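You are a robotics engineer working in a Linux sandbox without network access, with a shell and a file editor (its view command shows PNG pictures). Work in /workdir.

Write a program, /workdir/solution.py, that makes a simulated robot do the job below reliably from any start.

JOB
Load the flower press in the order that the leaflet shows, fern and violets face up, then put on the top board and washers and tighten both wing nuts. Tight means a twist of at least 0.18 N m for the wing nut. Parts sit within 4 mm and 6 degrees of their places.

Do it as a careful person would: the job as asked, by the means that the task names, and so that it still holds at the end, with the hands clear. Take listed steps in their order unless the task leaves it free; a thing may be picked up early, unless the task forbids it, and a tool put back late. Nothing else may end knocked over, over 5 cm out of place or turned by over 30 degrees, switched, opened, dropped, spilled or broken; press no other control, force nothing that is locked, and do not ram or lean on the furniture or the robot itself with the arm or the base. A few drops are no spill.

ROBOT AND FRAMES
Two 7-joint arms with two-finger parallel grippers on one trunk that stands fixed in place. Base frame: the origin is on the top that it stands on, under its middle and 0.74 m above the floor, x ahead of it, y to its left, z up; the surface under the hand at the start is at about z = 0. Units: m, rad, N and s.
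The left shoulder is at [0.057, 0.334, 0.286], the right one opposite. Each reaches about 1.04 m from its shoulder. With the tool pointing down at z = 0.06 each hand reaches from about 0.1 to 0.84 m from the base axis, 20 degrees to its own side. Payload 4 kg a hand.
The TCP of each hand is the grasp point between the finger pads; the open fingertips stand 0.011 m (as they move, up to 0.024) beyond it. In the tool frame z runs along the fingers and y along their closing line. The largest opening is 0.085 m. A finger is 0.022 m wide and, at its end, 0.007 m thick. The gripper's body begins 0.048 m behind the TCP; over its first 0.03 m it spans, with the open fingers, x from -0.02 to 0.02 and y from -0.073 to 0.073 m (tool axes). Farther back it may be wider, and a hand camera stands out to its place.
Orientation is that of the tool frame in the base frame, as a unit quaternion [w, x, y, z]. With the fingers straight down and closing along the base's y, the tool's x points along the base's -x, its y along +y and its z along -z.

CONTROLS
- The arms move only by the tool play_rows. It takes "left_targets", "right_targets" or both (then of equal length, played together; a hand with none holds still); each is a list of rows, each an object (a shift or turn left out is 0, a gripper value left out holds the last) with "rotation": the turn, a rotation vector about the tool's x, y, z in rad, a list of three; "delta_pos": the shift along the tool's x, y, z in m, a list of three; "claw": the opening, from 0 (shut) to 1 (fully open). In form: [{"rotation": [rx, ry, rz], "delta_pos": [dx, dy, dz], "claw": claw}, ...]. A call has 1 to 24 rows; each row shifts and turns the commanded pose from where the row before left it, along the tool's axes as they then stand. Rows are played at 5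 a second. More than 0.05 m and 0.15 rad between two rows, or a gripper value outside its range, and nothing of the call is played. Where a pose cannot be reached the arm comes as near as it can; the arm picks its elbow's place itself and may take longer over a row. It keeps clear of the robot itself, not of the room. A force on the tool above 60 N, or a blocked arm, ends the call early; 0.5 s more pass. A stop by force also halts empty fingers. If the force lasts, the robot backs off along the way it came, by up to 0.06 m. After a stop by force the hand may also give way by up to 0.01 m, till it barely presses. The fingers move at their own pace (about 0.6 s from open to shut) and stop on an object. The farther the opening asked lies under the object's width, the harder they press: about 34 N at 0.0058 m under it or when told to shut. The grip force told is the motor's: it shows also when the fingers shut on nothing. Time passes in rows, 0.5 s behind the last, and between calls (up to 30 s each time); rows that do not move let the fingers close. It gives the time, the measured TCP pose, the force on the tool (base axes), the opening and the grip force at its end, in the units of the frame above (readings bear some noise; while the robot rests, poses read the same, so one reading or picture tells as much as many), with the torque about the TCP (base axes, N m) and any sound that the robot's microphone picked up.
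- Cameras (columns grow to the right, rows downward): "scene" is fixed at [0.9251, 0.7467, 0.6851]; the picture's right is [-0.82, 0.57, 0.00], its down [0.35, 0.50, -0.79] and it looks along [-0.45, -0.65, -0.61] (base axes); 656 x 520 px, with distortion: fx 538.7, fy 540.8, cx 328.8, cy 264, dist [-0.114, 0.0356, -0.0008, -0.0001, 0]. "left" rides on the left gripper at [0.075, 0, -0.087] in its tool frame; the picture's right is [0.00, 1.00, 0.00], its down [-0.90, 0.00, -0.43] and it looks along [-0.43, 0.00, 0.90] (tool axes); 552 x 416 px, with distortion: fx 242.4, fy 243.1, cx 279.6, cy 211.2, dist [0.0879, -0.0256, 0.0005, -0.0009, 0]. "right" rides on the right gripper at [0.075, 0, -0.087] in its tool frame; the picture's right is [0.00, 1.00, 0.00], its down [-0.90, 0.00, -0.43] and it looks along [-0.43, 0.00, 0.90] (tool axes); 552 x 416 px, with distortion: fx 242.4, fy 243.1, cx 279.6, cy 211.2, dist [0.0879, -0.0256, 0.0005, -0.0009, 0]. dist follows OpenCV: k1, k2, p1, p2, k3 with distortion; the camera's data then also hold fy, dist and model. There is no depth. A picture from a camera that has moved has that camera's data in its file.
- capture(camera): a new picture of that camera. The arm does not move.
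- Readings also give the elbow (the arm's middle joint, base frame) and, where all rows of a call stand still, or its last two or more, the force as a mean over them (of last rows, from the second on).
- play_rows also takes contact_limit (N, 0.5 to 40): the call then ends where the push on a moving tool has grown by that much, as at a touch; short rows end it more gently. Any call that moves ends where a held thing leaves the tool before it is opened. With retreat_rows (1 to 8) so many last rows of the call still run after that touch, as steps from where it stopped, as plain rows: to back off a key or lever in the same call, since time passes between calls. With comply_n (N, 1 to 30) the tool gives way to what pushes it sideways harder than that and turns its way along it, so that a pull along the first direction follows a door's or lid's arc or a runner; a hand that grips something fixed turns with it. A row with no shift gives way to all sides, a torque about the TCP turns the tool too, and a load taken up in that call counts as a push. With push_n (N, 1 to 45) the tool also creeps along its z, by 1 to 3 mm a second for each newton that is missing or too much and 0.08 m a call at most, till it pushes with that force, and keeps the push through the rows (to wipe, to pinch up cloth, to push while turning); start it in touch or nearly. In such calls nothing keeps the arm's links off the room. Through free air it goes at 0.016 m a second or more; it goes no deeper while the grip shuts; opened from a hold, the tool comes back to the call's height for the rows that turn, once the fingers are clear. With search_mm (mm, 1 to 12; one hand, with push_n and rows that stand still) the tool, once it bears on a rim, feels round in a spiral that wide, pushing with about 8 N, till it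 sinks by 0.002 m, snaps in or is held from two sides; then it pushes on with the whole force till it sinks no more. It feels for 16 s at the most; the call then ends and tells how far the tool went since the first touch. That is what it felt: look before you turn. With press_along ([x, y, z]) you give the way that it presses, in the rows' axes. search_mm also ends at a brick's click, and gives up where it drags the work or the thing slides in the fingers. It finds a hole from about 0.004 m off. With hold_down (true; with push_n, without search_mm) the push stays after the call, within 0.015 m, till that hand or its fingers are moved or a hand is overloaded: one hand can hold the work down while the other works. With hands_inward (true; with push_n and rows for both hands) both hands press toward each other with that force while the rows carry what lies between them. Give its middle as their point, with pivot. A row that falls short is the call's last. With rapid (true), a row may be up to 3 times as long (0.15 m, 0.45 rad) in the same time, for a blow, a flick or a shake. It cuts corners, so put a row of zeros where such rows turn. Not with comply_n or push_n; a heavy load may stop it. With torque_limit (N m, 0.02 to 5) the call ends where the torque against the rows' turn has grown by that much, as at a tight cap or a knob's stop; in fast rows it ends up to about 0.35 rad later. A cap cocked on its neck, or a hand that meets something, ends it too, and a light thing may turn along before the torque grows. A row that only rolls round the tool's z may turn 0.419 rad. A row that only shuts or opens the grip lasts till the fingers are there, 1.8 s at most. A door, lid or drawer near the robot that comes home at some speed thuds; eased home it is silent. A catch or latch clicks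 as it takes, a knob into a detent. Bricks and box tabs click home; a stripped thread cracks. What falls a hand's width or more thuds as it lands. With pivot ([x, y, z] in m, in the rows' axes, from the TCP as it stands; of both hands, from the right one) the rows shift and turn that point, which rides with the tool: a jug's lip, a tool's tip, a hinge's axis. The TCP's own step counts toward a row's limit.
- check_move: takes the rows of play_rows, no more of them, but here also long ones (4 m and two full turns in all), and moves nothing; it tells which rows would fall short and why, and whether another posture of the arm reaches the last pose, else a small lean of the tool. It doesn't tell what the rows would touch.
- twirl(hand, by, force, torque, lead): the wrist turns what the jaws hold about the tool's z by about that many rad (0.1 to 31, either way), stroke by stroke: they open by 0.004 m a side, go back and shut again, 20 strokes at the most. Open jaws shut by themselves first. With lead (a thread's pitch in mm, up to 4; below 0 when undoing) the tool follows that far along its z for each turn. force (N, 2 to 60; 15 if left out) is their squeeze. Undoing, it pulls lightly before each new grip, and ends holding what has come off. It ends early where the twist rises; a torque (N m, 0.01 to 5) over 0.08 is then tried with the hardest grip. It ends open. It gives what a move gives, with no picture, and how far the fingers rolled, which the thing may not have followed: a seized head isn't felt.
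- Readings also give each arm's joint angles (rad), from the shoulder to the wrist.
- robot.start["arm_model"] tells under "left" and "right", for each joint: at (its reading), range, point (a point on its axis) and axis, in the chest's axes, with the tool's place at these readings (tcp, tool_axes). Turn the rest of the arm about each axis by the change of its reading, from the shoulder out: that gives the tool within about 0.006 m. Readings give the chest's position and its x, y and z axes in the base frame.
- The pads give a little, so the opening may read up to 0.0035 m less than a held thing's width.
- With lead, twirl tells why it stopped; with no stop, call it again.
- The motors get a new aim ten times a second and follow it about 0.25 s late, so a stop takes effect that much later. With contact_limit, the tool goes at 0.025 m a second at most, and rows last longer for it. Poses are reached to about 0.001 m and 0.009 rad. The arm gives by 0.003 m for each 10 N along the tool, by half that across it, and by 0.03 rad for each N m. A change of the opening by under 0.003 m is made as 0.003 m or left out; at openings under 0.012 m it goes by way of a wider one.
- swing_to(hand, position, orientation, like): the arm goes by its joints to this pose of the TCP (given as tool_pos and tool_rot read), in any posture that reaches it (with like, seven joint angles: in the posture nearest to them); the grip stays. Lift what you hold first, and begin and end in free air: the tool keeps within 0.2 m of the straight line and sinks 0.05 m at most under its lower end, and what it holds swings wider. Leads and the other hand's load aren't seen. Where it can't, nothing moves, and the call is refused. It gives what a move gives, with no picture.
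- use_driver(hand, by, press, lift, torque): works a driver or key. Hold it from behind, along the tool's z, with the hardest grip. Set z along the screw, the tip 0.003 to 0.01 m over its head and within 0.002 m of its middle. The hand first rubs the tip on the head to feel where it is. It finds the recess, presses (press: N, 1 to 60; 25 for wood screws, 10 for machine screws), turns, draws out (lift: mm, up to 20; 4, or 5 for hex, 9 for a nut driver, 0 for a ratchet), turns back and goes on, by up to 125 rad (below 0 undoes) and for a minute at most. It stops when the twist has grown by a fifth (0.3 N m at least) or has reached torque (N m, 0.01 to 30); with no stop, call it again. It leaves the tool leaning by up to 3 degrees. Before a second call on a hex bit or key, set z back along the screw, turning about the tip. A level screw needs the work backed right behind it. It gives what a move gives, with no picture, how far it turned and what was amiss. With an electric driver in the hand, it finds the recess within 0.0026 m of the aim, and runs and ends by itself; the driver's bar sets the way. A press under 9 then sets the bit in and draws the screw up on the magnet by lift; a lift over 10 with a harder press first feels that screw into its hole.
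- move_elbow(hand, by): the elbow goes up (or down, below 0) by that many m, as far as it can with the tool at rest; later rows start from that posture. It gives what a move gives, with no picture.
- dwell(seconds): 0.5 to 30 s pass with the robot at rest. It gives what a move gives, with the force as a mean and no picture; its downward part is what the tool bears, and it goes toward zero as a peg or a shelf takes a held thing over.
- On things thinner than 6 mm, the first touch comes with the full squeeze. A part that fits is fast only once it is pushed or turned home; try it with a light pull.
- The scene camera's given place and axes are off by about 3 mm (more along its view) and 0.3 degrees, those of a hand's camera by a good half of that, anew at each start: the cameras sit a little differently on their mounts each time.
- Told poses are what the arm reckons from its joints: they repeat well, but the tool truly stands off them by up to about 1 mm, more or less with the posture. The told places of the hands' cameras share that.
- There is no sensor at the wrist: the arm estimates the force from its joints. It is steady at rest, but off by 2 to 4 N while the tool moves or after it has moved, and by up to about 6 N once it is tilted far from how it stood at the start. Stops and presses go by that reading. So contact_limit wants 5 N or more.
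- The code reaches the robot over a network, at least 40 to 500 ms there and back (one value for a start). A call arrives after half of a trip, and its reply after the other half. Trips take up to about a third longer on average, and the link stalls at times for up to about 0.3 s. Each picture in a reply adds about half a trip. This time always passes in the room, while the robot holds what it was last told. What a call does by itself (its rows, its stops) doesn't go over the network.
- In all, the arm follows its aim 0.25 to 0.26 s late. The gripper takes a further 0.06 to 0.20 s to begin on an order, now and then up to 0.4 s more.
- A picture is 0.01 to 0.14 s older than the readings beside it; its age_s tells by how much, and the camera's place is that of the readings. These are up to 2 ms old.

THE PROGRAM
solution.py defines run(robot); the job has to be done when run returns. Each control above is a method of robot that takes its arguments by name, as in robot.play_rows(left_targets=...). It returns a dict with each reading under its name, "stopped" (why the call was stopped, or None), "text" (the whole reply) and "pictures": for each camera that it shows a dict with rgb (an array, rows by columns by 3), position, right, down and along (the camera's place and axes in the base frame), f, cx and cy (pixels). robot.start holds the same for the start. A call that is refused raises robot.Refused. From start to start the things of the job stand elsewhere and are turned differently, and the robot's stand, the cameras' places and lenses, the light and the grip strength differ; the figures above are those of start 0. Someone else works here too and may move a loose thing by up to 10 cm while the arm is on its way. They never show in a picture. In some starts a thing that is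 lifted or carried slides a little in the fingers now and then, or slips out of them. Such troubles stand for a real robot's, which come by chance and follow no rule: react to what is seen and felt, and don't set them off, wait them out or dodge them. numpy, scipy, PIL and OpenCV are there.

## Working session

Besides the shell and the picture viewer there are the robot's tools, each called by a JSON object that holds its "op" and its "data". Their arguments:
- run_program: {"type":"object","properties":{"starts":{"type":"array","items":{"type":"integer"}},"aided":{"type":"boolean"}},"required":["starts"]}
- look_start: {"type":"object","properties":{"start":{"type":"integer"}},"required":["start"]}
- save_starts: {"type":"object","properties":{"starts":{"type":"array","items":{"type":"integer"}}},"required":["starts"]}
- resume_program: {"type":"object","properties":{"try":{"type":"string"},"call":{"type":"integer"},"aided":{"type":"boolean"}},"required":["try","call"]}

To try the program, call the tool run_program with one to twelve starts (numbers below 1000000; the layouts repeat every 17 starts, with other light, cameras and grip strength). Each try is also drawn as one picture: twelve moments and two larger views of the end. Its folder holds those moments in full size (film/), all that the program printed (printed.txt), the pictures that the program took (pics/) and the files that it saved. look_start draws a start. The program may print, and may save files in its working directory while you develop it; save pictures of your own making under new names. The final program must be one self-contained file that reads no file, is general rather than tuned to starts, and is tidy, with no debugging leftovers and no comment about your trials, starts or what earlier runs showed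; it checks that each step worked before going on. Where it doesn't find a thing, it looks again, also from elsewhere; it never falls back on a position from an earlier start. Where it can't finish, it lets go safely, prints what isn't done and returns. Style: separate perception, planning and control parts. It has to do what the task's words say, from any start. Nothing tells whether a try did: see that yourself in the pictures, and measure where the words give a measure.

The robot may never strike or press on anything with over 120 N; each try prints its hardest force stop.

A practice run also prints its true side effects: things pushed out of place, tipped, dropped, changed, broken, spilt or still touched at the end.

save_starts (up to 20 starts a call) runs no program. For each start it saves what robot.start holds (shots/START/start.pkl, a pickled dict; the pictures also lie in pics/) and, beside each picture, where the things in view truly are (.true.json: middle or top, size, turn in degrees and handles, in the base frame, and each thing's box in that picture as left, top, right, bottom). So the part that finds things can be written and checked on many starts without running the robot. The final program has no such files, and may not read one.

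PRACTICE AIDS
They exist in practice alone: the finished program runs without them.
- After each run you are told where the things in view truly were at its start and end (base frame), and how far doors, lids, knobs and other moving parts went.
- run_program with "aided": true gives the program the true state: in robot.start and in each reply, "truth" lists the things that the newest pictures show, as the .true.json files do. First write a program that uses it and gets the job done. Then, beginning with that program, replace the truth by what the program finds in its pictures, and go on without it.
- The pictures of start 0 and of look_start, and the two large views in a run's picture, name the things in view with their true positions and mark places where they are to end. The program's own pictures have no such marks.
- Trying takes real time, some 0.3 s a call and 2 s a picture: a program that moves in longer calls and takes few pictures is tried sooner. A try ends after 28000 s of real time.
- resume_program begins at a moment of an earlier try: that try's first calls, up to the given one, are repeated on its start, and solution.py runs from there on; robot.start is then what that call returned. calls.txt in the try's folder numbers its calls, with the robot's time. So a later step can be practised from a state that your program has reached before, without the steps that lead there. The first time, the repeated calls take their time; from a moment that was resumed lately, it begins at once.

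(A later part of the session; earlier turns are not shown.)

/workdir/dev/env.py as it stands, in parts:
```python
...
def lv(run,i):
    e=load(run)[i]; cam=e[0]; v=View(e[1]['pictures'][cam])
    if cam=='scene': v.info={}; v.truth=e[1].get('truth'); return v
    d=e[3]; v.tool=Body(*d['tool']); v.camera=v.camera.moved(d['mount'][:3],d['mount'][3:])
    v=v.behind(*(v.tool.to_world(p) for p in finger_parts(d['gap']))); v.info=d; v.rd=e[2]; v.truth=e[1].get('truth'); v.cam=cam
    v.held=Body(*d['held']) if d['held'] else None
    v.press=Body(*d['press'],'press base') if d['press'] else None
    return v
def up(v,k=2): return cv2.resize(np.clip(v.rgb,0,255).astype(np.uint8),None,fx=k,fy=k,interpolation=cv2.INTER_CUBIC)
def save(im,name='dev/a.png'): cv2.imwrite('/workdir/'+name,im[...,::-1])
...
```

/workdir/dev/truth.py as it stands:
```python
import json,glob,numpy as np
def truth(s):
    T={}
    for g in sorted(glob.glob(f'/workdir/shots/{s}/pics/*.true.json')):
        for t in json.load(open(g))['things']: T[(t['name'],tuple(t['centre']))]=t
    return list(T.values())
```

```bash
cd /workdir; cat src/42_job.py; cat src/11_brass.py
```

```text
# ======================================================================================
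# The job: its steps in order
# ======================================================================================

ATTEMPTS = 9


class Job:
    def __init__(self, robot):
        self.layout = Layout(floor=LEAFLET_LENGTH * np.cos(LEAFLET_LEAN) + 0.01)
        readings = dict(robot.start)
        self.arms = [Arm(robot, name, readings, self.layout) for name in SIDES]
        self.arms[0].other, self.arms[1].other = self.arms[::-1]
        self.scout = Scout(robot, self.arms, self.layout)
        self.hands = Hands(self.arms, self.layout, self.scout)
        self.order = None

    def prepare(self, again):
        for arm in self.arms:
            if not again:
                arm.rise(HIGH_TRAVEL - arm.command[2])
        self.order = self.order or self.scout.survey()
        for arm in self.arms:
            if not arm.mount.any():
                self.scout.calibrate(arm)

    def busy_arm(self):
        return min(self.arms, key=lambda arm: arm.parked)

    def take(self, places, take_at):
        for place in places:
            with suppress(NotThere, NoWay):
                return take_at(place)
        raise Trouble("the next part is nowhere to be seen or out of reach")

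    def load_layer(self, again, kind):
        layout, scout, busy = self.layout, self.scout, self.busy_arm()
        known = sorted((layer for layer in layout.layers if layer.kind == kind),
                       key=lambda layer: np.linalg.norm(layer.position - shoulder(busy.side)))
        others = scout.search_layer(kind, busy.command[:3])
        lost = again and len(known) + layout.stack.count(kind) < LAYER_COUNT[kind]
        if again and scout.note_stacked(scout.view_press() if lost else scout.locate_press(), kind):
            return
        places = itertools.chain(others, known) if lost else itertools.chain(known, others)
        arm = self.take(places, self.hands.take_layer)
        if arm:
            self.hands.place_layer(arm)
            if not scout.note_stacked(arm.look(), kind):
                raise Trouble(f"the {kind} does not lie flat on the stack")

    def take_upright(self, kind, near):
        """Takes a washer, or a wing nut so that it can be held upright. Returns the arm, or None if it is on a stud."""
        hands = self.hands
        for _ in range(4):
            arm = self.take(self.scout.search_brass(kind, near), lambda spot: hands.take_brass(spot, kind))
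            if arm and kind == "wing nut" and by_its_foot(arm.held):
                arm = hands.hand_over(arm)
            if arm is None or kind == "washer" or abs(upright_pitch(arm.held)) < 0.4:
                return arm
            hands.put_aside(arm)
            near = self.scout.brass[-1].position
        raise Trouble("the wing nut does not stand up")

    def put_on_stud(self, again, kind):
        layout, hands, near = self.layout, self.hands, self.busy_arm().command[:3]
        if again:
            view = self.scout.locate_press()
            landed = [(kind, end) for end in layout.free_ends(kind) if hands.is_on_stud(self.busy_arm(), view, kind, end)]
            layout.fitted += landed
            if landed:
                return
            self.scout.note_brass(view)
        arm = self.take_upright(kind, near)
        if arm:
            studs = studs_of(layout.press)
            end = min(layout.free_ends(kind), key=lambda end: np.linalg.norm(studs[end] - shoulder(arm.side)))
            hands.place_brass(arm, end)
            if not hands.is_on_stud(arm, arm.look(), kind, end):
                raise Trouble(f"the {kind} is not on its stud")
            layout.fitted.append((kind, end))

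    def tighten(self, again, end):
        layout, hands = self.layout, self.hands
        if again and not hands.seen_on_stud([self.scout.locate_press()], "wing nut", end):
            layout.fitted[:] = [fitted for fitted in layout.fitted if fitted != ("wing nut", end)]
            self.put_on_both("wing nut")
        hands.tighten_nut(hands.steady_press(end).other, end)

    def check_nut(self, again, end):
        """Looks whether a nut that felt tight is down on its washer."""
        self.scout.locate_press()
        nut = self.hands.measure_nut_on_stud(self.busy_arm(), end)
        if nut.position[2] > self.layout.stack_top + WASHER_THICKNESS + 0.004:
            self.tighten(False, end)
            raise Trouble("the wing nut had stuck above its washer")

    def recover(self):
        """Empties the hands and lifts them clear."""
        for arm in sorted(self.arms, key=lambda arm: -arm.command[2]):
            if not arm.held and arm.reading("finger_force") > 5:
                arm.let_go()
            arm.get_clear()
        for arm in self.arms:
            if arm.held:
                self.hands.put_aside(arm)

    def persist(self, step, *arguments):
        """Does a step, and after a trouble does it again from empty hands."""
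        for attempt in range(ATTEMPTS):
            for arm in self.arms:
                arm.attempt = attempt
            try:
                self.recover()
                return step(attempt > 0, *arguments)
            except (Trouble, ValueError, cv2.error) as trouble:
                print(f"Trouble: {trouble}.")
        raise Trouble(f"a step failed {ATTEMPTS} times")

    def load_layers(self):
        for kind in self.order:
            self.persist(self.load_layer, kind)

    def put_on_both(self, kind):
        while self.layout.free_ends(kind):
            self.persist(self.put_on_stud, kind)

    def tighten_both(self):
        for step, end in itertools.product((self.tighten, self.check_nut), (0, 1)):
            self.persist(step, end)

    def leave(self):
        with suppress(Trouble):
            self.recover()
        for arm in self.arms:
            with suppress(Trouble):
                arm.park()

    def do(self):
        stages = [("finding the things", lambda: self.persist(self.prepare)),
                  ("loading the layers and the top board", self.load_layers),
                  ("finding the washers and the wing nuts", self.scout.survey_racks),
                  ("putting on the washers", lambda: self.put_on_both("washer")),
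                  ("putting on the wing nuts", lambda: self.put_on_both("wing nut")),
                  ("tightening the wing nuts", self.tighten_both)]
        try:
            while stages:
                stages[0][1]()
                stages.pop(0)
            print("Done: the press is loaded and both wing nuts are tight.")
        except Trouble as trouble:
            print(f"Giving up, as {trouble}. Not done: {', '.join(name for name, _ in stages)}.")
        finally:
            self.leave()


def run(robot):
    Job(robot).do()


# ======================================================================================
# Perception: the brass parts
# ======================================================================================

def ring(radius, height, count=20):
    angles = np.linspace(0, 2 * np.pi, count, endpoint=False)
    return np.column_stack([radius * np.cos(angles), radius * np.sin(angles), np.full(count, height)])


def wing(side):
    return np.array([(side * out, y * WING_THICKNESS / 2, up) for out, up in WING_OUTLINE for y in (-1, 1)])


# Convex pieces, then both mouths of the bore. A part's own point is the middle of its foot.
BRASS_SHAPES = {"wing nut": [np.vstack([ring(HUB_RADIUS, 0), ring(HUB_RADIUS, HUB_HEIGHT)]), wing(1), wing(-1),
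                             ring(NUT_BORE, 0), ring(NUT_BORE, HUB_HEIGHT)],
                "washer": [np.vstack([ring(WASHER_RADIUS, 0, 32), ring(WASHER_RADIUS, WASHER_THICKNESS, 32)]),
                           ring(WASHER_BORE, 0), ring(WASHER_BORE, WASHER_THICKNESS)],
                "stud": [np.vstack([ring(STUD_RADIUS, -0.015), ring(STUD_RADIUS, -0.001), ring(0.0022, 0)]),
                         ring(1e-5, 0), ring(1e-5, 0)]}
BRASS_CORNERS = {kind: np.vstack(shape) for kind, shape in BRASS_SHAPES.items()}
BRASS_MIDDLE = {"wing nut": 0.0085 * UP, "washer": WASHER_THICKNESS / 2 * UP, "stud": -0.007 * UP}


def middle_of(part):
    return part.to_world(BRASS_MIDDLE[part.kind])


def brass_evidence(view, distance):
    """For each pixel, from -1 to 1, whether it shows brass: yellower than what is round it, or glaring."""
    window = int(0.02 * view.focal[0] / distance) * 2 + 1
    around = tone_of(cv2.medianBlur(view.rgb.astype(np.uint8), window).astype(np.float32)) - view.cast
    tones = view.tones
    yellow = (tones[..., 1] - 0.40 - 0.5 * np.clip(around[..., 1], 0, 0.45)) / 0.2
    yellow = np.minimum(yellow, np.minimum(tones[..., 0] + 0.1, 0.9 - tones[..., 0]) / 0.1)
    glare = np.minimum.reduce([(tones[..., 2] - around[..., 2] - 0.18) / 0.1, (view.rgb[..., 1] - 200) / 20,
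                               (0.115 - tones[..., 0]) / 0.04])
    return np.clip(np.maximum(yellow, glare), -1, 1)


def steel_evidence(view, distance):
    """For each pixel, from -1 to 1, whether it shows steel rather than the top board's red wood."""
    window = int(0.012 * view.focal[0] / distance) * 2 + 1
    wood = tone_of(cv2.medianBlur(view.rgb.astype(np.uint8), window).astype(np.float32)) - view.cast
    grey = (0.55 * wood[..., 0] - view.tones[..., 0]) / 0.06
    return np.clip(np.minimum(grey, np.maximum(0.0, (view.tones[..., 2] - wood[..., 2] + 0.3) / 0.5)), -1, 1)


class Lead(Body):
    """A spot of brass in one picture; its kind and its height are only guesses."""


def find_brass(view, leaflet, height, grounds):
    """Leads at that height, of about a washer's or a nut's size, that lie on these materials."""
    distance = (view.eye[2] - height) / max(-view.camera.axes[2, 2], 0.5)
    brass = ((brass_evidence(view, distance) > 0) & (view.hidden == 0)).astype(np.uint8)
    brass = cv2.morphologyEx(brass, cv2.MORPH_CLOSE, np.ones((3, 3)))
    count, labels, stats, centres = cv2.connectedComponentsWithStats(brass)
    plain = view.share(*grounds)
    spots = []
    for label in range(1, count):
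        ray = view.ray(centres[label])
        if ray[2] > -0.2 or stats[label, cv2.CC_STAT_AREA] < 10:
            continue
        point = view.eye + ray * (height - view.eye[2]) / ray[2]
        size = view.pixel_size(point)
        area = stats[label, cv2.CC_STAT_AREA] * size ** 2
        length = 2 * cv2.minEnclosingCircle(np.argwhere(labels == label).astype(np.float32))[1] * size
        around = point + np.vstack([ring(0.028, 0), ring(0.04, 0)])
        if 30e-6 < area < 750e-6 and length < 0.055 and in_plain_sight(view, leaflet, point[None])[0]:
            kind = "washer" if length < 0.024 else "wing nut"
            score = pixel_values(plain, view.project(around)).mean() * min(1.0, area / 120e-6)
            spots.append(Lead(point - BRASS_MIDDLE[kind], np.eye(3), kind, score))
    return spots


class Patch:
    """The enlarged evidence for brass round one point of a view, to compare silhouettes with."""
    ZOOM = 2

    def __init__(self, view, point, metal=brass_evidence):
        self.view = view
        self.scale = view.pixel_size(point) / self.ZOOM
        half = int(0.030 / self.scale)
        self.corner = view.project(point) - half / self.ZOOM
        pixels = self.corner + np.stack(np.meshgrid(*[np.arange(2 * half) / self.ZOOM] * 2), axis=-1)
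        evidence = metal(view, view.camera.to_local(point)[2])
        self.seen = view.inside(pixels) & (pixel_values(view.hidden, pixels) == 0)
        self.evidence = (pixel_values(evidence, pixels) * self.seen).astype(np.float32)
        labels, count = ndimage.label(ndimage.binary_closing(self.evidence > 0, iterations=3))
        nearness = np.exp(-0.5 * ((pixels - view.project(point)) ** 2).sum(axis=-1) * (self.ZOOM * self.scale / 0.008) ** 2)
        self.blob = labels == (1 + np.argmax(ndimage.sum(nearness, labels, range(1, count + 1))) if count else -1)
        self.ray = view.ray(pixels[self.blob].mean(axis=0) if count else view.project(point))

    def silhouette(self, part):
        corners = (self.view.project(part.to_world(BRASS_CORNERS[part.kind])) - self.corner) * self.ZOOM
        *pieces, mouth, far_mouth = np.split(corners.astype(np.float32),
                                             np.cumsum([len(piece) for piece in BRASS_SHAPES[part.kind]])[:-1])
        mask = np.zeros(self.evidence.shape, np.uint8)
        for piece in pieces:
            cv2.fillConvexPoly(mask, np.int32(16 * cv2.convexHull(piece) + 0.5), 1, shift=4)
        area, opening = cv2.intersectConvexConvex(mouth, far_mouth)
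        if area > 4:
            cv2.fillConvexPoly(mask, np.int32(16 * opening + 0.5), 0, shift=4)
        return mask

    def support(self, part):
        """The evidence within the part's silhouette, in square millimetres."""
        return float(np.vdot(self.evidence, self.silhouette(part))) * (1000 * self.scale) ** 2

    def evidence_at(self, points):
        return pixel_values(self.evidence, (self.view.project(points) - self.corner) * self.ZOOM)

    def overlap(self, part):
        mask = (self.silhouette(part) > 0) & self.seen
        return (mask & (self.evidence > 0)).sum() / max((mask | self.blob & self.seen).sum(), 1)


def refine_brass(patches, guess, spread, tries=400):
    """Fits a brass part's silhouettes; spread is how far guess may be off. The score is their overlap."""
    free, middle = spread > 0, BRASS_MIDDLE[guess.kind]

    def posed(values):
        change = np.eye(6)[free].T @ values
        return guess.moved(middle + change[:3], change[3:]).moved(-middle, np.zeros(3))

    def score(values):
        part = posed(values)
        return sum(patch.support(part) for patch in patches) - 0.7 * ((values / spread[free]) ** 2).sum()

    values = np.zeros(free.sum())
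    for size in (1.0, -0.4):
        steps = size * np.minimum(spread, np.repeat([0.0015, 0.15], 3))[free]
        values, _ = climb(score, values, steps, tries // 2)
    part = posed(values)
    part.score = np.mean([patch.overlap(part) for patch in patches])
    return part


def follow_brass(view, guess):
    """A held brass part in one view, which tells nothing of its distance; a turn counts only if it is plain."""
    patch = Patch(view, middle_of(guess))
    slid, turned = (refine_brass([patch], guess, np.repeat([0.003, spread], 3)) for spread in (0.0, 0.25))
    part = turned if patch.support(turned) > patch.support(slid) + 25 else slid
    ray = unit(middle_of(guess) - view.eye)
    part.position = part.position - ray * (ray @ (middle_of(part) - middle_of(guess)))
    return part


def stud_in_bore(view, nut):
    """Whether grey steel shows in the mouth of a nut's bore."""
    mouth = nut.to_world(np.vstack([ring(radius, HUB_HEIGHT) for radius in (0.0008, 0.0015, 0.0022)]))
    return np.percentile(pixel_values(view.tones[..., 1], view.project(mouth)), 25) < 0.5


def fit_brass(views, point):
    """Tells whether a washer or a wing nut lies near this point, and how, from two or more views."""
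    patches = [Patch(view, point) for view in views]
    across = [np.eye(3) - np.outer(patch.ray, patch.ray) for patch in patches]
    level = 0.002 * np.outer(UP, UP)
    middle = np.linalg.solve(sum(across) + level, sum(a @ view.eye for a, view in zip(across, views)) + level @ point)

    def placed(kind, axes):
        return Body(middle - axes @ BRASS_MIDDLE[kind], axes, kind)

    def support(part):
        return sum(patch.support(part) for patch in patches)

    washer = refine_brass(patches, placed("washer", np.eye(3)), np.array([0.005, 0.005, 0.005, 0.05, 0.05, 0]))
    if washer.score > 0.8:
        return washer
    loose = np.repeat([0.005, 0.5], 3)
    washer = refine_brass(patches, washer, loose * [1, 1, 1, 1, 1, 0])
    stances = [Rotation.from_euler("ZXZ", [azimuth, tilt, roll], degrees=True).as_matrix()
               for tilt in (0, 30, 60, 75, 90, 110, 130, 155, 180)
               for azimuth in np.arange(0, 360, 18 / max(np.sin(np.radians(tilt)), 0.05))
               for roll in ((-40, -20, 0, 20, 40) if 50 < tilt < 140 else range(0, 180, 15))]
    guesses = []
    for guess in sorted((placed("wing nut", axes) for axes in stances), key=support, reverse=True)[:60]:
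        if len(guesses) < 5 and all(guess.axes[:, 2] @ other.axes[:, 2] < np.cos(0.45) for other in guesses):
            guesses.append(guess)
    nut = max((refine_brass(patches, guess, loose, 240) for guess in guesses), key=support)
    if nut.tilt < 0.3:
        nut, loose = placed("wing nut", turn_z(nut.yaw)), loose * [1, 1, 1, 0, 0, 1]
    return max(washer, refine_brass(patches, nut, loose), key=lambda part: part.score)
```

```bash
cd /workdir; cat src/21_grasps.py; python3 - <<'E'
import re,collections
c=collections.defaultdict(lambda:[0,0]); fp=0; n=0; fn=0
for l in open('/tmp/e9.txt'):
    p=l.split()
    if p[0] not in('OK','ride','drop','flip'): continue
    st=re.findall(r'z(\S+) g(\S+) f(\S+)',l)
    g,f=float(st[-1][1]),float(st[-1][2])
    held=len(st)>2 and g>=15.9 and g<17 and f>=0.8
    c[(p[1],p[3])][0]+=held; c[(p[1],p[3])][1]+=1
    c[(p[1],'h'+p[2])][0]+=held; c[(p[1],'h'+p[2])][1]+=1
    if p[0]=='OK' and not held: fp+=1
    if p[0]!='OK' and held: fn+=1
    n+=1
for k in sorted(c): print(k,c[k])
print(n,fp,fn)
E
```

```text
# ======================================================================================
# Planning: grasps and places to set things down
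# ======================================================================================

POINTING_DOWN = np.diag([-1.0, 1.0, -1.0])
TIP_CLEARANCE = 0.001
PITCH_RANGE = np.radians([-42, 60])     # beyond it the hand's body or camera would meet the table
LEVEL_WINGS = np.radians(9)             # a steeper nut twists out of a grasp on its wing tips
TIP_BITE = 0.009                        # how far the fingertips reach past a nut's wing tips
FOOT_GRIP = 0.017                       # from a nut's foot to where a pad bears on both its wings
GENTLE_SQUEEZE = 0.0150                 # a harder one drives the pads' corners up over a washer
SWEEP_GAP = 0.06
STOP_GAP = 0.006
NUT_GAP = NUT_SPAN + 0.012              # at this opening the fingers go round a nut without touching it
FEELING_TURN = 0.6                      # how far the hand turns on to feel whether a nut is tight
ALL_YAWS = np.radians(np.arange(0, 360, 15))
SELF_RIGHTING = np.radians(24)          # a nut that is let go within this of upright stands up


@dataclass
class Grasp:
    pose: np.ndarray
    width: float
    opening: float
    cost: float = 0.0
    feel: bool = False                  # whether the fingertips have to find the ground by touch
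    pinch: float = 0.0                  # how far up the thing's own axis the pads have it between them
    squeeze: float = 0.0                # the opening that is asked for in the end


def fingertip_points(*gaps):
    """Points on the lower edges of both fingers at these openings, in tool axes."""
    return np.array([(x, side * (gap / 2 + out), fingertip_depth(gap) - back) for gap in gaps for side in (1, -1)
                     for x in (-PAD_HALF_WIDTH, 0, PAD_HALF_WIDTH)
                     for out, back in ((0, 0), (0.007, 0), (0, 0.012), (0.010, 0.012), (0.013, 0.025))])


def clear_of_ground(grasp, layout, but=None):
    """Lifts a grasp till the fingers, open or shut, are above the ground. Returns by how much."""
    points = tool_frame(grasp.pose).to_world(fingertip_points(*np.linspace(grasp.width, grasp.opening, 3)))
    lift = max(0.0, TIP_CLEARANCE - (points[:, 2] - layout.ground_height(points, but)).min())
    grasp.pose = raised(grasp.pose, lift)
    return lift


def flat_grasps(thing, width, underside, offsets, yaws, layout):
    """Grasps across a flat thing, with the fingertips a little under it where there is room.

    Where there is none, upright fingers would ride up onto it, so the hand leans and pinches with its pads' corners.
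    """
    grasps = []
    for yaw, offset, pitch, spare in itertools.product(yaws, offsets, (0, 0.17, -0.17, 0.34, -0.34), (0.016, 0.008)):
        frame, corner = thing.moved(np.zeros(3), yaw * UP), PAD_HALF_WIDTH * abs(np.sin(pitch))
        tips = frame.to_world([-offset, 0, corner / 3 - underside - 0.0045])
        pose = tool_pose(tips, frame.axes @ POINTING_DOWN @ turn([0, pitch, 0]))
        grasp = Grasp(backed(pose, fingertip_depth(width)), width, width + spare)
        lift = clear_of_ground(grasp, layout, thing)
        grasp.feel = lift + corner / 3 > 0.002 + underside / 2
        if grasp.feel and thing.kind == "washer":
            grasp.pose = shifted(grasp.pose, -np.sign(pitch) * (PAD_HALF_WIDTH - 0.0022) * frame.axes[:, 0])
            grasp.squeeze = GENTLE_SQUEEZE
            lift += clear_of_ground(grasp, layout)
        grasp.cost = 4000 * lift + 500 * abs(offset - offsets[0]) + 8 * ((spare < 0.01) != grasp.feel)
        grasp.cost += 180 - 350 * abs(pitch) + 20 * (pitch < 0) if grasp.feel else 90 * abs(pitch)
        if lift - 2 * corner / 3 < 0.005 + max(underside, WASHER_THICKNESS):
            grasps.append(grasp)
    return grasps


def layer_grasps(layer, layout):
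    """The top board is taken a little off its middle, so that the camera sees its end."""
    length, width, thickness = LAYER_SIZE[layer.kind]
    offsets = (length - LAYER_SIZE["vent card"][0]) / 2 + np.arange(0, 0.07, 0.012)
    return flat_grasps(layer, width, thickness, offsets, (0, np.pi), layout)


def washer_grasps(washer, layout):
    return flat_grasps(washer, 2 * WASHER_RADIUS, 0.0, [0.0], ALL_YAWS, layout)


def upright_pitch(held):
    """The tool's pitch at which a nut that is held by its wing tips stands upright."""
    return np.arctan2(held.axes[0, 2], -held.axes[2, 2])


def by_its_foot(held):
    return abs(held.axes[1, 2]) > 0.7


def tip_grasps(nut, layout):
    """Grasps on both wing tips, if these are level. For a lying nut the hand leans the way that stands it up."""
    if abs(nut.axes[2, 0]) > np.sin(LEVEL_WINGS):
        return []
    upright, depth, grasps = nut.tilt < 0.1, fingertip_depth(NUT_SPAN), []
    tips = nut.to_world([[side * NUT_SPAN / 2, 0, WING_TIP_HEIGHT] for side in (1, -1)])
    pitches = np.radians(np.arange(-20, 21, 10) if upright else np.arange(-40, 41, 10))
    offsets = [0.0] if upright else np.arange(-7.5, 8, 1.5) / 1000
    for side, pitch, offset in itertools.product((1, -1), pitches, offsets):
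        pose = np.array([*tips.mean(axis=0), nut.yaw + side * np.pi / 2, pitch, 0])
        pose = shifted(pose, -tool_axes(pose) @ [offset, 0, depth - TIP_BITE])
        grasp = Grasp(pose, NUT_SPAN, NUT_SPAN + 0.011, pinch=WING_TIP_HEIGHT)
        clear_of_ground(grasp, layout)
        frame = tool_frame(grasp.pose)
        on_pads = frame.to_local(tips)
        margin = min(depth - on_pads[:, 2].max(), PAD_HALF_WIDTH - np.abs(on_pads[:, 0]).max())
        needed = upright_pitch(nut.seen_from(frame))
        left_over = abs(needed - np.clip(needed, *PITCH_RANGE))
        if margin > 0.0012:
            grasp.cost = 150 * abs(needed) if upright else 70 + 20 * (left_over > SELF_RIGHTING)
            grasp.cost += 150 * max(0.0, 1 - margin / 0.005) ** 2 + 500 * abs(offset)
            grasps.append(grasp)
    return grasps


def foot_grasps(nut, layout):
    """Grasps on a nut that lies on its side, between its foot and the hollow of its wings."""
    if abs(nut.tilt - np.pi / 2) > 0.27:
        return []
    slope, depth, grasps = np.arcsin(nut.axes[2, 0]), fingertip_depth(FOOT_GRIP), []
    contacts = nut.to_world([(side * PAD_HALF_WIDTH, 0, FOOT_GRIP) for side in (1, -1)] + [(0, 0, 0)])
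    for side, skew, spare in itertools.product((1, -1), (0, -0.15, 0.15, -0.21, 0.21), (0.013, 0.009)):
        yaw = np.arctan2(*(side * nut.axes[1::-1, 2])) - np.pi / 2
        pitch = skew - slope * np.sign(heading(yaw) @ nut.axes[:, 0])
        pose = np.array([*nut.to_world(FOOT_GRIP / 2 * UP), yaw, pitch, 0])
        grasp = Grasp(backed(pose, depth - 0.005), FOOT_GRIP, FOOT_GRIP + spare, pinch=FOOT_GRIP / 2)
        clear_of_ground(grasp, layout)
        margin = depth - tool_frame(grasp.pose).to_local(contacts)[:, 2].max()
        if margin > 0.0008:
            grasp.cost = 60 * max(0.0, 1 - margin / 0.004) ** 2 + 8 * (spare < 0.01) + 50 * abs(skew)
            grasps.append(grasp)
    return grasps


def sweeps(nut, layout):
    """(cost, start, end) of ways to push a nut with one finger from an awkward place onto open, level ground."""
    middle, ways = middle_of(nut), []
    for bearing, distance in itertools.product(np.radians(np.arange(0, 360, 20)), (0.02, 0.03, 0.045, 0.08)):
        along = heading(bearing)
        goal = middle + distance * along
        track = layout.ground_height(np.linspace(middle, goal, 6))
        if np.ptp(layout.ground_height(goal + np.vstack([ring(0.028, 0), ring(0.016, 0)]))) or np.diff(track).max() > 0:
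            continue
        strain = min(reach_strain(side, np.array([*goal, 0, 0, 0])) for side in SIDES.values())
        for side, pitch in itertools.product((1, -1), (0, 0.3, -0.3, 0.6, -0.6)):
            start = np.array([*(middle + 0.005 * along), bearing + side * np.pi / 2, pitch, 0])
            tips = tool_axes(start) @ [-0.006 * np.sign(pitch), 0, fingertip_depth(SWEEP_GAP)]
            start, push = shifted(start, -tips - 0.01 * UP), (distance + 0.012) * along
            lift = max(clear_of_ground(Grasp(shifted(start, share * push), SWEEP_GAP, SWEEP_GAP), layout)
                       for share in np.linspace(0, 1, 6))
            if lift < 0.0135 + PAD_HALF_WIDTH * abs(np.sin(pitch)) / 2:
                start = raised(start, lift)
                ways.append((4000 * lift + 300 * distance + 3 * strain, start, shifted(start, push)))
    return ways


def brass_grasps(part, layout):
    return washer_grasps(part, layout) if part.kind == "washer" else tip_grasps(part, layout) + foot_grasps(part, layout)


def tip_hold(held):
    """How a nut that one hand holds by its foot is to sit in the other hand, whose camera faces the first."""
    across = np.array([np.sign(held.axes[2, 1]), 0, 0])
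    depth = fingertip_depth(NUT_SPAN) - TIP_BITE + WING_TIP_HEIGHT
    return Body(depth * UP, np.column_stack([np.cross(across, -UP), across, -UP]), held.kind)


def meeting_poses(giver_side):
    """(cost, pose) for the hand that takes a nut over in the air, each hand leaning to its own side."""
    return [(150 * z + 30 * abs(swing) + 40 * abs(pitch + 0.8), np.array([x, y, z, giver_side * np.pi / 2 + swing, pitch, 0]))
            for x, y, z in itertools.product((0.4, 0.5, 0.6), (-0.15, 0.0, 0.15), (0.11, 0.17, 0.26))
            for swing in (0, -0.5, 0.5) for pitch in (-0.8, -0.55, -1.05)]


def resting(pose, held, gap, layout):
    """This pose, lowered or lifted till the held thing or the fingers just clear the ground."""
    frame = tool_frame(pose)
    points = np.vstack([frame.to_world(fingertip_points(gap, gap + 0.012)), corners_of(held.carried_by(frame))])
    return raised(pose, 0.0003 - (points[:, 2] - layout.ground_height(points)).min())


def free_spots(layout, others, across=RAILS_MIDDLE, height=0.0):
    """(place, yaw) on a line along each rack, clear of the layers and of these points."""
    spots = [(rack.to_world([across, y, height]), rack.yaw) for rack in layout.racks for y in (-0.123, -0.041, 0.041, 0.123)]
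    taken = [layer.position for layer in layout.layers] + list(others)
    return [spot for spot in spots if all(np.linalg.norm(spot[0] - point) > 0.06 for point in taken)]


def flat_set_downs(held, layout, others):
    """(cost, pose) of ways to lay a layer across the rails, or a washer on one, where the fingers can take it again."""
    if held.kind == "washer":
        spots = [spot for side in (1, -1) for spot in free_spots(layout, others, RAILS_MIDDLE + side * RAIL_SPACING / 2)]
        yaws, top = (np.pi / 2, -np.pi / 2), RAIL_TOP
    else:
        spots, yaws, top = free_spots(layout, others), (0, np.pi), RAIL_TOP + LAYER_SIZE[held.kind][2]
    return [(0.0, pose_for(held, Body.level(*spot[:2], top, yaw + turned))) for spot, yaw in spots for turned in yaws]


def nut_set_downs(held, gap, layout, others):
    """(cost, pose) of ways to stand a held nut up, or else to lay it on its side."""
    needed = upright_pitch(held)
    reached = np.clip(needed, *PITCH_RANGE)
    pitches = [(60 * abs(needed - pitch), pitch) for pitch in reached - np.sign(needed) * np.radians([0, 5, 10, 15])
               if abs(needed - pitch) < SELF_RIGHTING]
    pitches += [(60, needed - np.sign(needed) * np.pi / 2)] if abs(needed) > 0.8 else []
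    if by_its_foot(held):
        pitches = [(0, 0.0)]
    options, spots = [], [spot for spot, _ in free_spots(layout, others)]
    for (cost, pitch), yaw, spot in itertools.product(pitches, np.radians(np.arange(0, 360, 20)), spots):
        pose = np.array([0, 0, 0, yaw, pitch, 0])
        pose = resting(shifted(pose, spot - tool_axes(pose) @ held.to_world(BRASS_MIDDLE["wing nut"])), held, gap, layout)
        fall = corners_of(held.carried_by(tool_frame(pose)))[:, 2].min() - spot[2]
        options.append((cost + 3000 * fall, pose))
    return options


def look_pairs(grasp_pose):
    """Pairs of poses for two views of what lies at a grasp, the second of them straight behind the grasp."""
    axes = tool_axes(grasp_pose)
    behind = backed(grasp_pose, 0.065)
    shifts = [axes @ [x, y, -0.005] for x, y in ((-0.07, 0), (-0.045, 0.06), (-0.045, -0.06), (0.01, 0.07), (0.01, -0.07))]
    return [[shifted(behind, [*shift[:2], max(shift[2], 0.0)]), behind] for shift in shifts]


def press_lookout(press, yaw):
    """A pose along the press from which the hand sees both its sides and at least one end."""
    return np.array([*press.position[:2], TRAVEL_HEIGHT, yaw, 0, 0])


def cross_lookouts(press):
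    """Poses across the press, from which the hand sees both its ends past a held layer."""
    return [np.array([*(press.position + back * heading(yaw))[:2], 0.15, yaw, 0, 0])
            for back in (CAMERA_OFFSET[0], 0.045) for yaw in (press.yaw + np.pi / 2, press.yaw - np.pi / 2)]


def stop_poses(layout, stud):
    """Poses for fingers that keep the press from turning along with the nut on this stud.

    They stand beside the far end of the top board, on the side that it would swing to.
    """
    away = unit((layout.press.position - stud) * [1, 1, 0])
    aside, poses = np.cross(away, UP), []
    for yaw, pitch in itertools.product(layout.press.yaw + ALL_YAWS, (0, 0.25, -0.25, 0.5, -0.5)):
        pose = np.array([0, 0, 0, yaw, pitch, 0])
        points = fingertip_points(STOP_GAP) @ tool_axes(pose).T
        points = points[np.argsort(points @ aside)]
        bearing = points[points[:, 2] < points[:, 2].min() + 0.014][0]
        place = layout.press.position * [1, 1, 0] + 0.082 * away + (LAYER_SIZE["top board"][1] / 2 + 0.0025) * aside
        if (bearing - points[0]) @ aside < 0.004:
            poses.append(shifted(pose, place + (layout.stack_top - 0.014) * UP - [*bearing[:2], points[:, 2].min()]))
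    return poses


def nut_strokes(nut, seat, side):
    """(cost, first pose, poses of a stroke) for turning a nut on its stud, with the pads on both sides of its hub."""
    hub = [*nut.position[:2], seat + 0.0045 + fingertip_depth(2 * HUB_RADIUS)]
    strokes = []
    for last in ALL_YAWS:
        stroke = [np.array([*hub, last + angle, 0, 0]) for angle in np.linspace(np.pi, -FEELING_TURN, 8)]
        off_centre = abs(reference_posture(side, stroke[3][None])[4][0] % (2 * np.pi) - np.pi)
        if off_centre < 1.0:
            strokes.append((40 * off_centre, np.array([*hub, last + (nut.yaw - last) % np.pi, 0, 0]), stroke))
    return strokes


def turning_sweep(side, stud):
    """Capsules round an arm that looks at the nut on this stud and turns it."""
    poses = np.array([[*(stud + height * UP), 0, 0, 0] for height in (0.012, 0.085)])
    capsules = [(stud + 0.05 * UP, stud + 0.09 * UP, 0.065), (stud + 0.11 * UP, stud + 0.17 * UP, 0.101)]
    for elbow, wrist in zip(*reference_posture(side, poses)[:2]):
        capsules += [(stud, wrist, 0.047), (wrist, elbow, 0.047), (elbow, shoulder(side), 0.047)]
    return capsules
('0', '0.0') [0, 12]
('0', '0.0142') [0, 11]
('0', '0.0152') [0, 12]
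('0', 'h-0.0002') [0, 12]
('0', 'h-0.0015') [0, 11]
('0', 'h0.0003') [0, 12]
('0.1', '0.0') [1, 12]
('0.1', '0.0142') [2, 12]
('0.1', '0.0152') [5, 12]
('0.1', 'h-0.0002') [4, 12]
('0.1', 'h-0.0015') [3, 12]
('0.1', 'h0.0003') [1, 12]
('0.2', '0.0') [6, 12]
('0.2', '0.0142') [5, 10]
('0.2', '0.0152') [7, 11]
('0.2', 'h-0.0002') [9, 12]
('0.2', 'h-0.0015') [7, 11]
('0.2', 'h0.0003') [2, 10]
('0.45', '0.0') [6, 12]
('0.45', '0.0142') [8, 12]
('0.45', '0.0152') [6, 12]
('0.45', 'h-0.0002') [8, 12]
('0.45', 'h-0.0015') [6, 12]
('0.45', 'h0.0003') [6, 12]
140 22 2
```

```bash
cd /workdir; cat dev/env.py | head -70; cat dev/trace.py; ls runs/035_start0 | head; grep -n '###' runs/035_start0/trace.txt | head -12
```

```text
import glob,sys,pickle,time
sys.path.insert(0,'/workdir/dev')
exec(''.join(open(f).read() for f in sorted(glob.glob('/workdir/src/*.py'))))
from sheet import tile
from truth import truth
np.set_printoptions(precision=2,suppress=True,linewidth=200)
def hand_view(pic,gap=0.085):
    v=View(pic); v.gap=gap
    m=Body(CAMERA_OFFSET,np.column_stack([[0,1,0],unit(np.array([-0.9017,0,-0.4324])),unit(np.array([-0.4324,0,0.9017]))]))
    ax=v.camera.axes@m.axes.T; v.tool=Body(v.camera.position-ax@CAMERA_OFFSET,ax); return v
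def draw_box(im,view,b,col=(0,255,0),k=1):
    pts,_=box_outline(b.kind,b.to_local(view.eye))
    for p in view.project(b.to_world(pts)): cv2.circle(im,tuple(((p+0.5)*k-0.5).round().astype(int).tolist()),1,col,-1)
_L={}
def load(run):
    if run not in _L: _L[run]=pickle.load(open(f'/workdir/runs/{run}/log.pkl','rb'))
    return _L[run]
def lv(run,i):
    e=load(run)[i]; cam=e[0]; v=View(e[1]['pictures'][cam])
    if cam=='scene': v.info={}; v.truth=e[1].get('truth'); return v
    d=e[3]; v.tool=Body(*d['tool']); v.camera=v.camera.moved(d['mount'][:3],d['mount'][3:])
    v=v.behind(*(v.tool.to_world(p) for p in finger_parts(d['gap']))); v.info=d; v.rd=e[2]; v.truth=e[1].get('truth'); v.cam=cam
    v.held=Body(*d['held']) if d['held'] else None
    v.press=Body(*d['press'],'press base') if d['press'] else None
    return v
def up(v,k=2): return cv2.resize(np.clip(v.rgb,0,255).astype(np.uint8),None,fx=k,fy=k,interpolation=cv2.INTER_CUBIC)
def save(im,name='dev/a.png'): cv2.imwrite('/workdir/'+name,im[...,::-1])
def F(x): return f"<{x.kind} {np.round(x.position*1000,1)} y{np.degrees(x.yaw):.1f} t{np.degrees(x.tilt):.1f} s{x.score:.2f}>" if x is not None else 'None'
def tr(v,name): return [t for t in (v.truth or []) if t['name']==name]
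def show_edges(v,body,reach=0.006,k=2):
    im=up(v,k); im[cv2.resize(v.hidden,im.shape[1::-1],interpolation=cv2.INTER_NEAREST)>0,2]=200
    e=find_edges(v,body,reach); draw_box(im,v,body,k=k)
    if e:
        for p,w in zip(e.pixels,e.weights): cv2.circle(im,tuple(((p+0.5)*k-0.5).round().astype(int).tolist()),2,(255,int(255*(1-w)),0),-1)
    return im
def crop(v,parts,centre=None,half=0.03,n=300):
    c=v.project(centre if centre is not None else middle_of(parts[0])); s=v.pixel_size(centre if centre is not None else middle_of(parts[0])); z=n/(2*half/s)
    pix=c+ (np.stack(np.meshgrid(*[np.arange(n)]*2),-1)-n/2)/z
    im=cv2.remap(np.clip(v.rgb,0,255).astype(np.uint8),pix[...,0].astype(np.float32),pix[...,1].astype(np.float32),cv2.INTER_CUBIC)
    im=np.clip(255*(im/255.)**0.7,0,255).astype(np.uint8)
    for part,col in zip(parts,[(0,255,0),(0,255,255),(255,0,255)]):
        for piece in BRASS_SHAPES[part.kind]:
            q=((v.project(part.to_world(piece))-c)*z+n/2).astype(np.float32)
            cv2.polylines(im,[np.int32(cv2.convexHull(q)*16)],True,col,1,cv2.LINE_AA,4)
    return im
def layout_of(s,stack=True):
    T=truth(s); L=Layout()
    t=[t for t in T if 'base' in t['name']][0]; L.press=Body.level(*t['centre'][:2],0.02,np.radians(t['yaw']),'press base')
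    st=pickle.load(open(f'/workdir/shots/{s}/start.pkl','rb')); v=View(st['pictures']['scene']); L.leaflet=find_leaflet(v)
    for t in T:
        if 'rack' in t['name']:
            r=Body.level(*t['centre'][:2],RACK_SIZE[2],np.radians(t['yaw']),'rack')
            if sum(r.to_local(q['centre'])[0] for q in T if q['name'] in LAYER_SIZE and np.linalg.norm(r.position-q['centre'])<0.17)<0: r.axes=r.axes@turn_z(np.pi)
            L.racks.append(r)
    if stack: L.stack=['vent card','fern blotter','cover blotter','vent card','violet blotter','cover blotter','vent card','top board']
    return L


# ---- dev tracing ----
import pickle, time, traceback, functools
np.set_printoptions(precision=1, suppress=True, linewidth=220)
W0=time.time(); LOG=[]; OUT=open('trace.txt','w'); G={}
def T(*a):
    print(f"{G['rd'].get('time_s',0):6.1f} w{time.time()-W0:5.0f}",*a,file=OUT,flush=True)
def fmt(x):
    if isinstance(x,Body): return f"<{x.kind} {x.position*1000} y{np.degrees(x.yaw):.1f} t{np.degrees(x.tilt):.1f} r{np.degrees(np.arcsin(np.clip(x.axes[2,0],-1,1))):.0f} s{x.score:.2f}>"
    if isinstance(x,Arm): return x.name
    if isinstance(x,View): return f"V{getattr(x,'idx','')}"
    if isinstance(x,Option): return f"Opt({x.arm.name} {fmt(x.free[0])} c{x.cost:.0f})"
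    if isinstance(x,Grasp): return f"Grasp({fmt(x.pose)} feel={x.feel} c{x.cost:.0f})"
    if isinstance(x,np.ndarray) and x.shape==(6,): return f"{x[:3]*1000}{np.degrees(x[3:])}"
    if isinstance(x,(float,np.floating)): return f"{x:.4f}"
    if isinstance(x,(tuple,list)): return '('+','.join(fmt(i) for i in x)+')'
    if callable(x) or hasattr(x,'__next__'): return '..'
    return str(x)
def traced(owner,name,extra=None,args=True):
    f=globals()[name] if owner is None else getattr(owner,name)
    @functools.wraps(f)
    def g(*a,**k):
        A=' '.join(fmt(x) for x in a if not isinstance(x,(Hands,Scout,Job))) if args else ''
        try: r=f(*a,**k)
        except Trouble as e:
            T('!!',name,A,type(e).__name__,e); raise
        T(name,A,'->',fmt(r),extra(*a) if extra else ''); return r
    if owner is None: globals()[name]=g
    else: setattr(owner,name,g)
class Spy:
    def __init__(s,r): s.r=r; s.start=r.start; s.Refused=getattr(r,'Refused',Exception)
    def __getattr__(s,n):
        def f(**k):
            r=getattr(s.r,n)(**k)
            if n=='capture':
                LOG.append((k['camera'],r,{a:b for a,b in G['rd'].items() if a not in('pictures','truth','text','arm_model')}))
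            elif n=='check_move':
                if 'every row' not in r['text']: T('   check:',r['text'][:200].replace('\n',' '))
            elif n=='dwell': pass
            elif n!='play_rows' or 'search_mm' in k: T('   ',n,r.get('stopped'),r['text'][:r['text'].find('time_s')][:500].replace('\n',' '))
            elif r.get('stopped') and 'as much as was asked' not in r['stopped']: T('    stop',r['stopped'][:150])
            G['calls']=G.get('calls',0)+1
            if 'microphone' in r['text'] or 'sound' in r['text'] or 'heard' in r['text']: T('    SOUND',[l for l in r['text'].split('\n') if 'sound' in l or 'heard' in l])
            return r
        return f
_look=Arm.look
def look(self):
    v=_look(self); v.idx=len(LOG)-1
    LOG[-1]+=(dict(mount=self.mount.copy(),gap=self.gap,tool=(v.tool.position,v.tool.axes),held=self.held and (self.held.position,self.held.axes,self.held.kind),press=(self.layout.press.position,self.layout.press.axes) if self.layout.press else None,stack=list(self.layout.stack)),)
    return v
Arm.look=look
def TRACE():
    traced(None,'begin',lambda *a:'',False)
    traced(Arm,'settle',lambda s,p:'err '+fmt(s.pose-near_to(s.command,p)))
    traced(Arm,'lower',lambda s,p,*a:'err '+fmt(s.pose-near_to(s.command,p))+' F'+str(s.reading('wrist_force')))
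    traced(Arm,'let_go',lambda s,*a:fmt(s.pose-s.command)+f' gap {s.gap}'); traced(Arm,'shut',lambda s,w,*a,**k:f"gap {s.gap} F {s.reading('finger_force')} {fmt(s.pose)}"); traced(Arm,'sweep'); traced(Arm,'turn_tight',lambda s,*a:fmt(s.pose));  traced(Arm,'take_over'); traced(Arm,'hold',lambda s,*a:fmt(s.held)); traced(Arm,'feel_round',lambda s:fmt(s.pose)+' F'+str(s.reading('wrist_force')))
    traced(Arm,'close_on',lambda s,g:f"gap {s.gap} F {s.reading('finger_force')} J {np.array(s.reading('joint angles'))}")
    traced(Scout,'survey',lambda s:fmt([s.layout.leaflet,s.layout.press,*s.layout.racks])+str(len(s.layout.layers)))
    traced(Scout,'calibrate',lambda s,a:str(a.mount*1000))
    traced(Scout,'measure_press',lambda s,v:fmt(s.layout.press))
    traced(Scout,'search_press'); traced(Scout,'examine_layer'); traced(None,'find_fallen'); traced(None,'stud_in_bore'); traced(Arm,'note_miss',lambda s:fmt(s.held)); traced(Arm,'feels_tight'); traced(Arm,'spin',lambda s,*a:f"{fmt(s.pose)} gap {s.gap} Tz {s.reading('wrist_torque')[2]} F {s.reading('wrist_force')} j7 {s.reading('joint angles')[6]}"); traced(Scout,'brass_spots'); traced(Scout,'note_stacked'); traced(Scout,'pinpoint_stud',lambda s,*a:fmt(s.layout.press)); 
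    for n in ('measure_nut_on_stud','steady_press','has_gone_on','measure_brass','seen_on_stud','put_aside','set_down','hand_over'): traced(Hands,n)
    traced(Hands,'watch_held',lambda s,a:fmt(a.held)+f" p{np.degrees(upright_pitch(a.held)):.1f}")
    traced(Hands,'lift',lambda s,a,*_:fmt(a.held),False)
    for n in ('load_layer','put_on_stud','tighten','check_nut'): traced(Job,n,lambda *a:'======')
def plain(x):
    if isinstance(x,Body): return ('B',x.position.tolist(),x.axes.tolist(),x.kind,float(x.score))
    if isinstance(x,np.ndarray): return ('A',x.tolist())
    if isinstance(x,list): return [plain(i) for i in x]
    return x
def unplain(x):
    if isinstance(x,tuple): return Body(np.array(x[1]),np.array(x[2]),x[3],x[4]) if x[0]=='B' else np.array(x[1])
    if isinstance(x,list): return [unplain(i) for i in x]
    return x
def state(job):
    return dict(layout={k:plain(v) for k,v in vars(job.layout).items()},brass=plain(job.scout.brass),
                arms=[{k:plain(getattr(a,k)) for k in ('offset','command','mount','held','parked')} for a in job.arms])
def restore(job,s):
    for k,v in s['layout'].items(): setattr(job.layout,k,unplain(v))
    job.scout.brass=unplain(s['brass'])
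    for a,d in zip(job.arms,s['arms']):
        for k,v in d.items(): setattr(a,k,unplain(v))
STATES={}
_persist=Job.persist
def persist(self,step,*a):
    STATES[G.get('calls',0)]=state(self); T('@call',G.get('calls',0),step.__name__,*a); return _persist(self,step,*a)
Job.persist=persist
_init=Job.__init__
def init(self,robot):
    _init(self,robot); G['rd']=self.arms[0].readings; G['job']=self
Job.__init__=init
_run=run
def run(robot):
    G['rd']={}; TRACE(); t0=time.process_time()
    try: (G.get('main') or _run)(Spy(robot))
    except Exception: traceback.print_exc(file=OUT); print(traceback.format_exc()[-200:])
    finally:
        print('robot time',G['rd'].get('time_s'),'cpu',round(time.process_time()-t0),'pics',len(LOG)); OUT.flush()
        pickle.dump(LOG,open('log.pkl','wb')); pickle.dump(STATES,open('states.pkl','wb'))
calls.txt
film
film.png
log.pkl
pics
printed.txt
solution.py
states.pkl
trace.txt
38: 115.5 w  161 ### ride 0 -0.0002 0.0142 z-0.4 g24.0 f0.0 | z1.3 g14.0 f0.4 | z5.6 g14.0 f0.1
45: 139.1 w  199 ### OK 0.45 -0.0015 0.0142 z-0.5 g23.2 f0.0 | z-0.4 g16.4 f19.2 | z4.1 g16.4 f18.4 | z44.0 g16.4 f18.1
52: 163.3 w  236 ### OK 0.45 -0.0002 0.0 z-0.7 g23.2 f0.0 | z-0.4 g16.0 f33.5 | z5.8 g16.0 f33.5 | z45.2 g16.0 f33.8
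59: 184.2 w  263 ### drop 0 0.0003 0.0152 z-0.2 g23.6 f0.0 | z0.9 g15.6 f0.4 | z6.5 g15.6 f0.2
64: 202.6 w  287 ### ride 0 -0.0002 0.0 z-0.3 g24.0 f0.1 | z1.1 g0.0 f23.9
71: 221.0 w  316 ### OK 0.2 -0.0002 0.0 z-0.3 g23.2 f0.0 | z-0.0 g16.0 f34.0 | z5.7 g16.0 f34.1 | z45.8 g16.0 f33.5
78: 241.9 w  347 ### OK 0.2 -0.0015 0.0152 z-0.4 g23.2 f0.1 | z-0.2 g16.4 f11.8 | z4.7 g16.4 f11.5 | z44.3 g16.4 f11.3
85: 259.5 w  371 ### OK 0.2 0.0003 0.0152 z0.5 g23.2 f0.1 | z0.8 g15.2 f0.1 | z6.7 g15.2 f0.0 | z46.8 g15.2 f0.0
92: 280.6 w  404 ### OK 0.1 0.0003 0.0152 z-0.0 g23.2 f0.0 | z0.2 g16.4 f3.1 | z6.3 g16.4 f2.9 | z46.2 g16.4 f2.4
99: 301.5 w  428 ### ride 0 0.0003 0.0142 z0.3 g23.2 f0.1 | z1.1 g14.4 f0.3 | z5.2 g14.4 f0.0
104: 319.8 w  451 ### ride 0 0.0003 0.0 z0.2 g23.2 f0.1 | z0.9 g0.0 f25.6
109: 339.8 w  476 ### ride 0.2 0.0003 0.0 z0.3 g23.6 f0.1 | z0.9 g0.0 f24.4
```

```bash
cd /workdir; sed -n 72,92p runs/035_start0/trace.txt | cut -c1-230; python3 - <<'E'
exec(open('/workdir/dev/env.py').read())
import re
L=open('/workdir/runs/035_start0/trace.txt').read().split('\n')
ims=[]
for ln in (78,85,92):
    l=[x for x in L[ln-4:ln] if 'watch_held' in x][-1]
    i=int(re.search(r'\(V(\d+)',l).group(1)) if re.search(r'\(V(\d+)',l) else None
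    print(l[:200],i)
    if i is not None:
        v=lv('035_start0',i); ims.append(up(v,1))
if ims: save(np.hstack(ims))
E
```

```text
 222.5 w  318 brass_spots V32 0.0008 -> (<wing nut [586.6 -66.4  -7.7] y0.0 t0.0 r0 s0.34>,<washer [551.3  20.   -0. ] y0.0 t0.0 r0 s1.00>,<wing nut [424.5 -83.5  -7.7] y0.0 t0.0 r0 s0.79>) 
 223.9 w  321 measure_brass right <washer [550.  20.   0.] y0.0 t0.0 r0 s0.00> [550.  20.  90.][-180.1    0.     0. ] -> <washer [551.5  19.9   0. ] y0.0 t0.0 r0 s0.89> 
 229.6 w  327 settle right [555.   19.9  33.8][-180.1   11.5    0. ] -> None err [ 0.1 -0.7  0.4][-0.  -0.2  0.2]
 232.4 w  330 lower right [555.   19.9  16.8][-180.1   11.5    0. ] -> 0.0081 err [-0.3 -0.1  8.1][-0.1 -0.3  0.1] F[0.7, 0.2, 3.4]
 235.9 w  335 hold right <washer [551.5  19.9   0. ] y0.0 t0.0 r0 s0.89> 0.0000 -> None <washer [-8.3  0.  23.9] y180.0 t168.5 r-11 s0.89>
 238.9 w  343 watch_held right -> (V34,0.0010) <washer [-9.1  0.1 23.4] y-180.0 t168.5 r-11 s0.92> p11.5
 241.9 w  347 ### OK 0.2 -0.0015 0.0152 z-0.4 g23.2 f0.1 | z-0.2 g16.4 f11.8 | z4.7 g16.4 f11.5 | z44.3 g16.4 f11.3
 243.0 w  349 brass_spots V35 0.0008 -> (<washer [550.  20.  -0.] y0.0 t0.0 r0 s1.00>,<wing nut [424.6 -83.4  -7.7] y0.0 t0.0 r0 s0.78>) 
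 244.4 w  351 measure_brass right <washer [550.  20.   0.] y0.0 t0.0 r0 s0.00> [550.  20.  90.][-180.1    0.     0. ] -> <washer [549.7  19.9   0. ] y-0.0 t0.0 r0 s0.91> 
 247.7 w  355 settle right [553.2  19.9  33.8][-180.1   11.5    0. ] -> None err [ 0.  -0.1 -0.1][0. 0. 0.]
 250.3 w  358 lower right [553.2  19.9  16.8][-180.1   11.5    0. ] -> 0.0082 err [0.  0.  8.2][ 0.  -0.1  0. ] F[0.5, 0.9, 3.0]
 253.6 w  363 hold right <washer [549.7  19.9   0. ] y-0.0 t0.0 r0 s0.91> 0.0000 -> None <washer [-8.9  0.  24.9] y-180.0 t168.5 r-11 s0.91>
 256.6 w  368 watch_held right -> (V37,0.0189) <washer [ 2.7 -0.6 33.4] y157.5 t157.6 r21 s0.86> p-22.3
 259.5 w  371 ### OK 0.2 0.0003 0.0152 z0.5 g23.2 f0.1 | z0.8 g15.2 f0.1 | z6.7 g15.2 f0.0 | z46.8 g15.2 f0.0
 261.0 w  373 brass_spots V38 0.0008 -> (<wing nut [587.6 -66.4  -7.7] y0.0 t0.0 r0 s0.30>,<washer [549.8  20.5  -0. ] y0.0 t0.0 r0 s1.00>,<wing nut [424.4 -83.1  -7.7] y0.0 t0.0 r0 s0.79>,<washer [374.3 254.4  -0. ] y0.0 t0.0 r0 
 262.5 w  376 measure_brass right <washer [550.  20.   0.] y0.0 t0.0 r0 s0.00> [550.  20.  90.][-180.1    0.     0. ] -> <washer [549.5  20.3  -0. ] y-0.0 t0.0 r0 s0.90> 
 266.4 w  380 settle right [555.6  20.3  33.1][-180.1    5.7    0. ] -> None err [-0.4 -0.1  0.6][ 0.2 -0.1 -0. ]
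 269.0 w  383 lower right [555.6  20.3  16.1][-180.1    5.7    0. ] -> 0.0083 err [-0.1 -0.5  8.3][ 0.2 -0.2 -0. ] F[0.5, 0.8, 3.2]
 274.7 w  391 hold right <washer [549.5  20.3  -0. ] y-0.0 t0.0 r0 s0.90> 0.0000 -> None <washer [-8.6  0.  24.2] y-180.0 t174.0 r-6 s0.90>
 277.7 w  398 watch_held right -> (V40,0.0010) <washer [-9.4  0.  23.7] y-180.0 t174.0 r-6 s0.94> p6.0
 280.6 w  404 ### OK 0.1 0.0003 0.0152 z-0.0 g23.2 f0.0 | z0.2 g16.4 f3.1 | z6.3 g16.4 f2.9 | z46.2 g16.4 f2.4
 238.9 w  343 watch_held right -> (V34,0.0010) <washer [-9.1  0.1 23.4] y-180.0 t168.5 r-11 s0.92> p11.5 34
 256.6 w  368 watch_held right -> (V37,0.0189) <washer [ 2.7 -0.6 33.4] y157.5 t157.6 r21 s0.86> p-22.3 37
 277.7 w  398 watch_held right -> (V40,0.0010) <washer [-9.4  0.  23.7] y-180.0 t174.0 r-6 s0.94> p6.0 40
```

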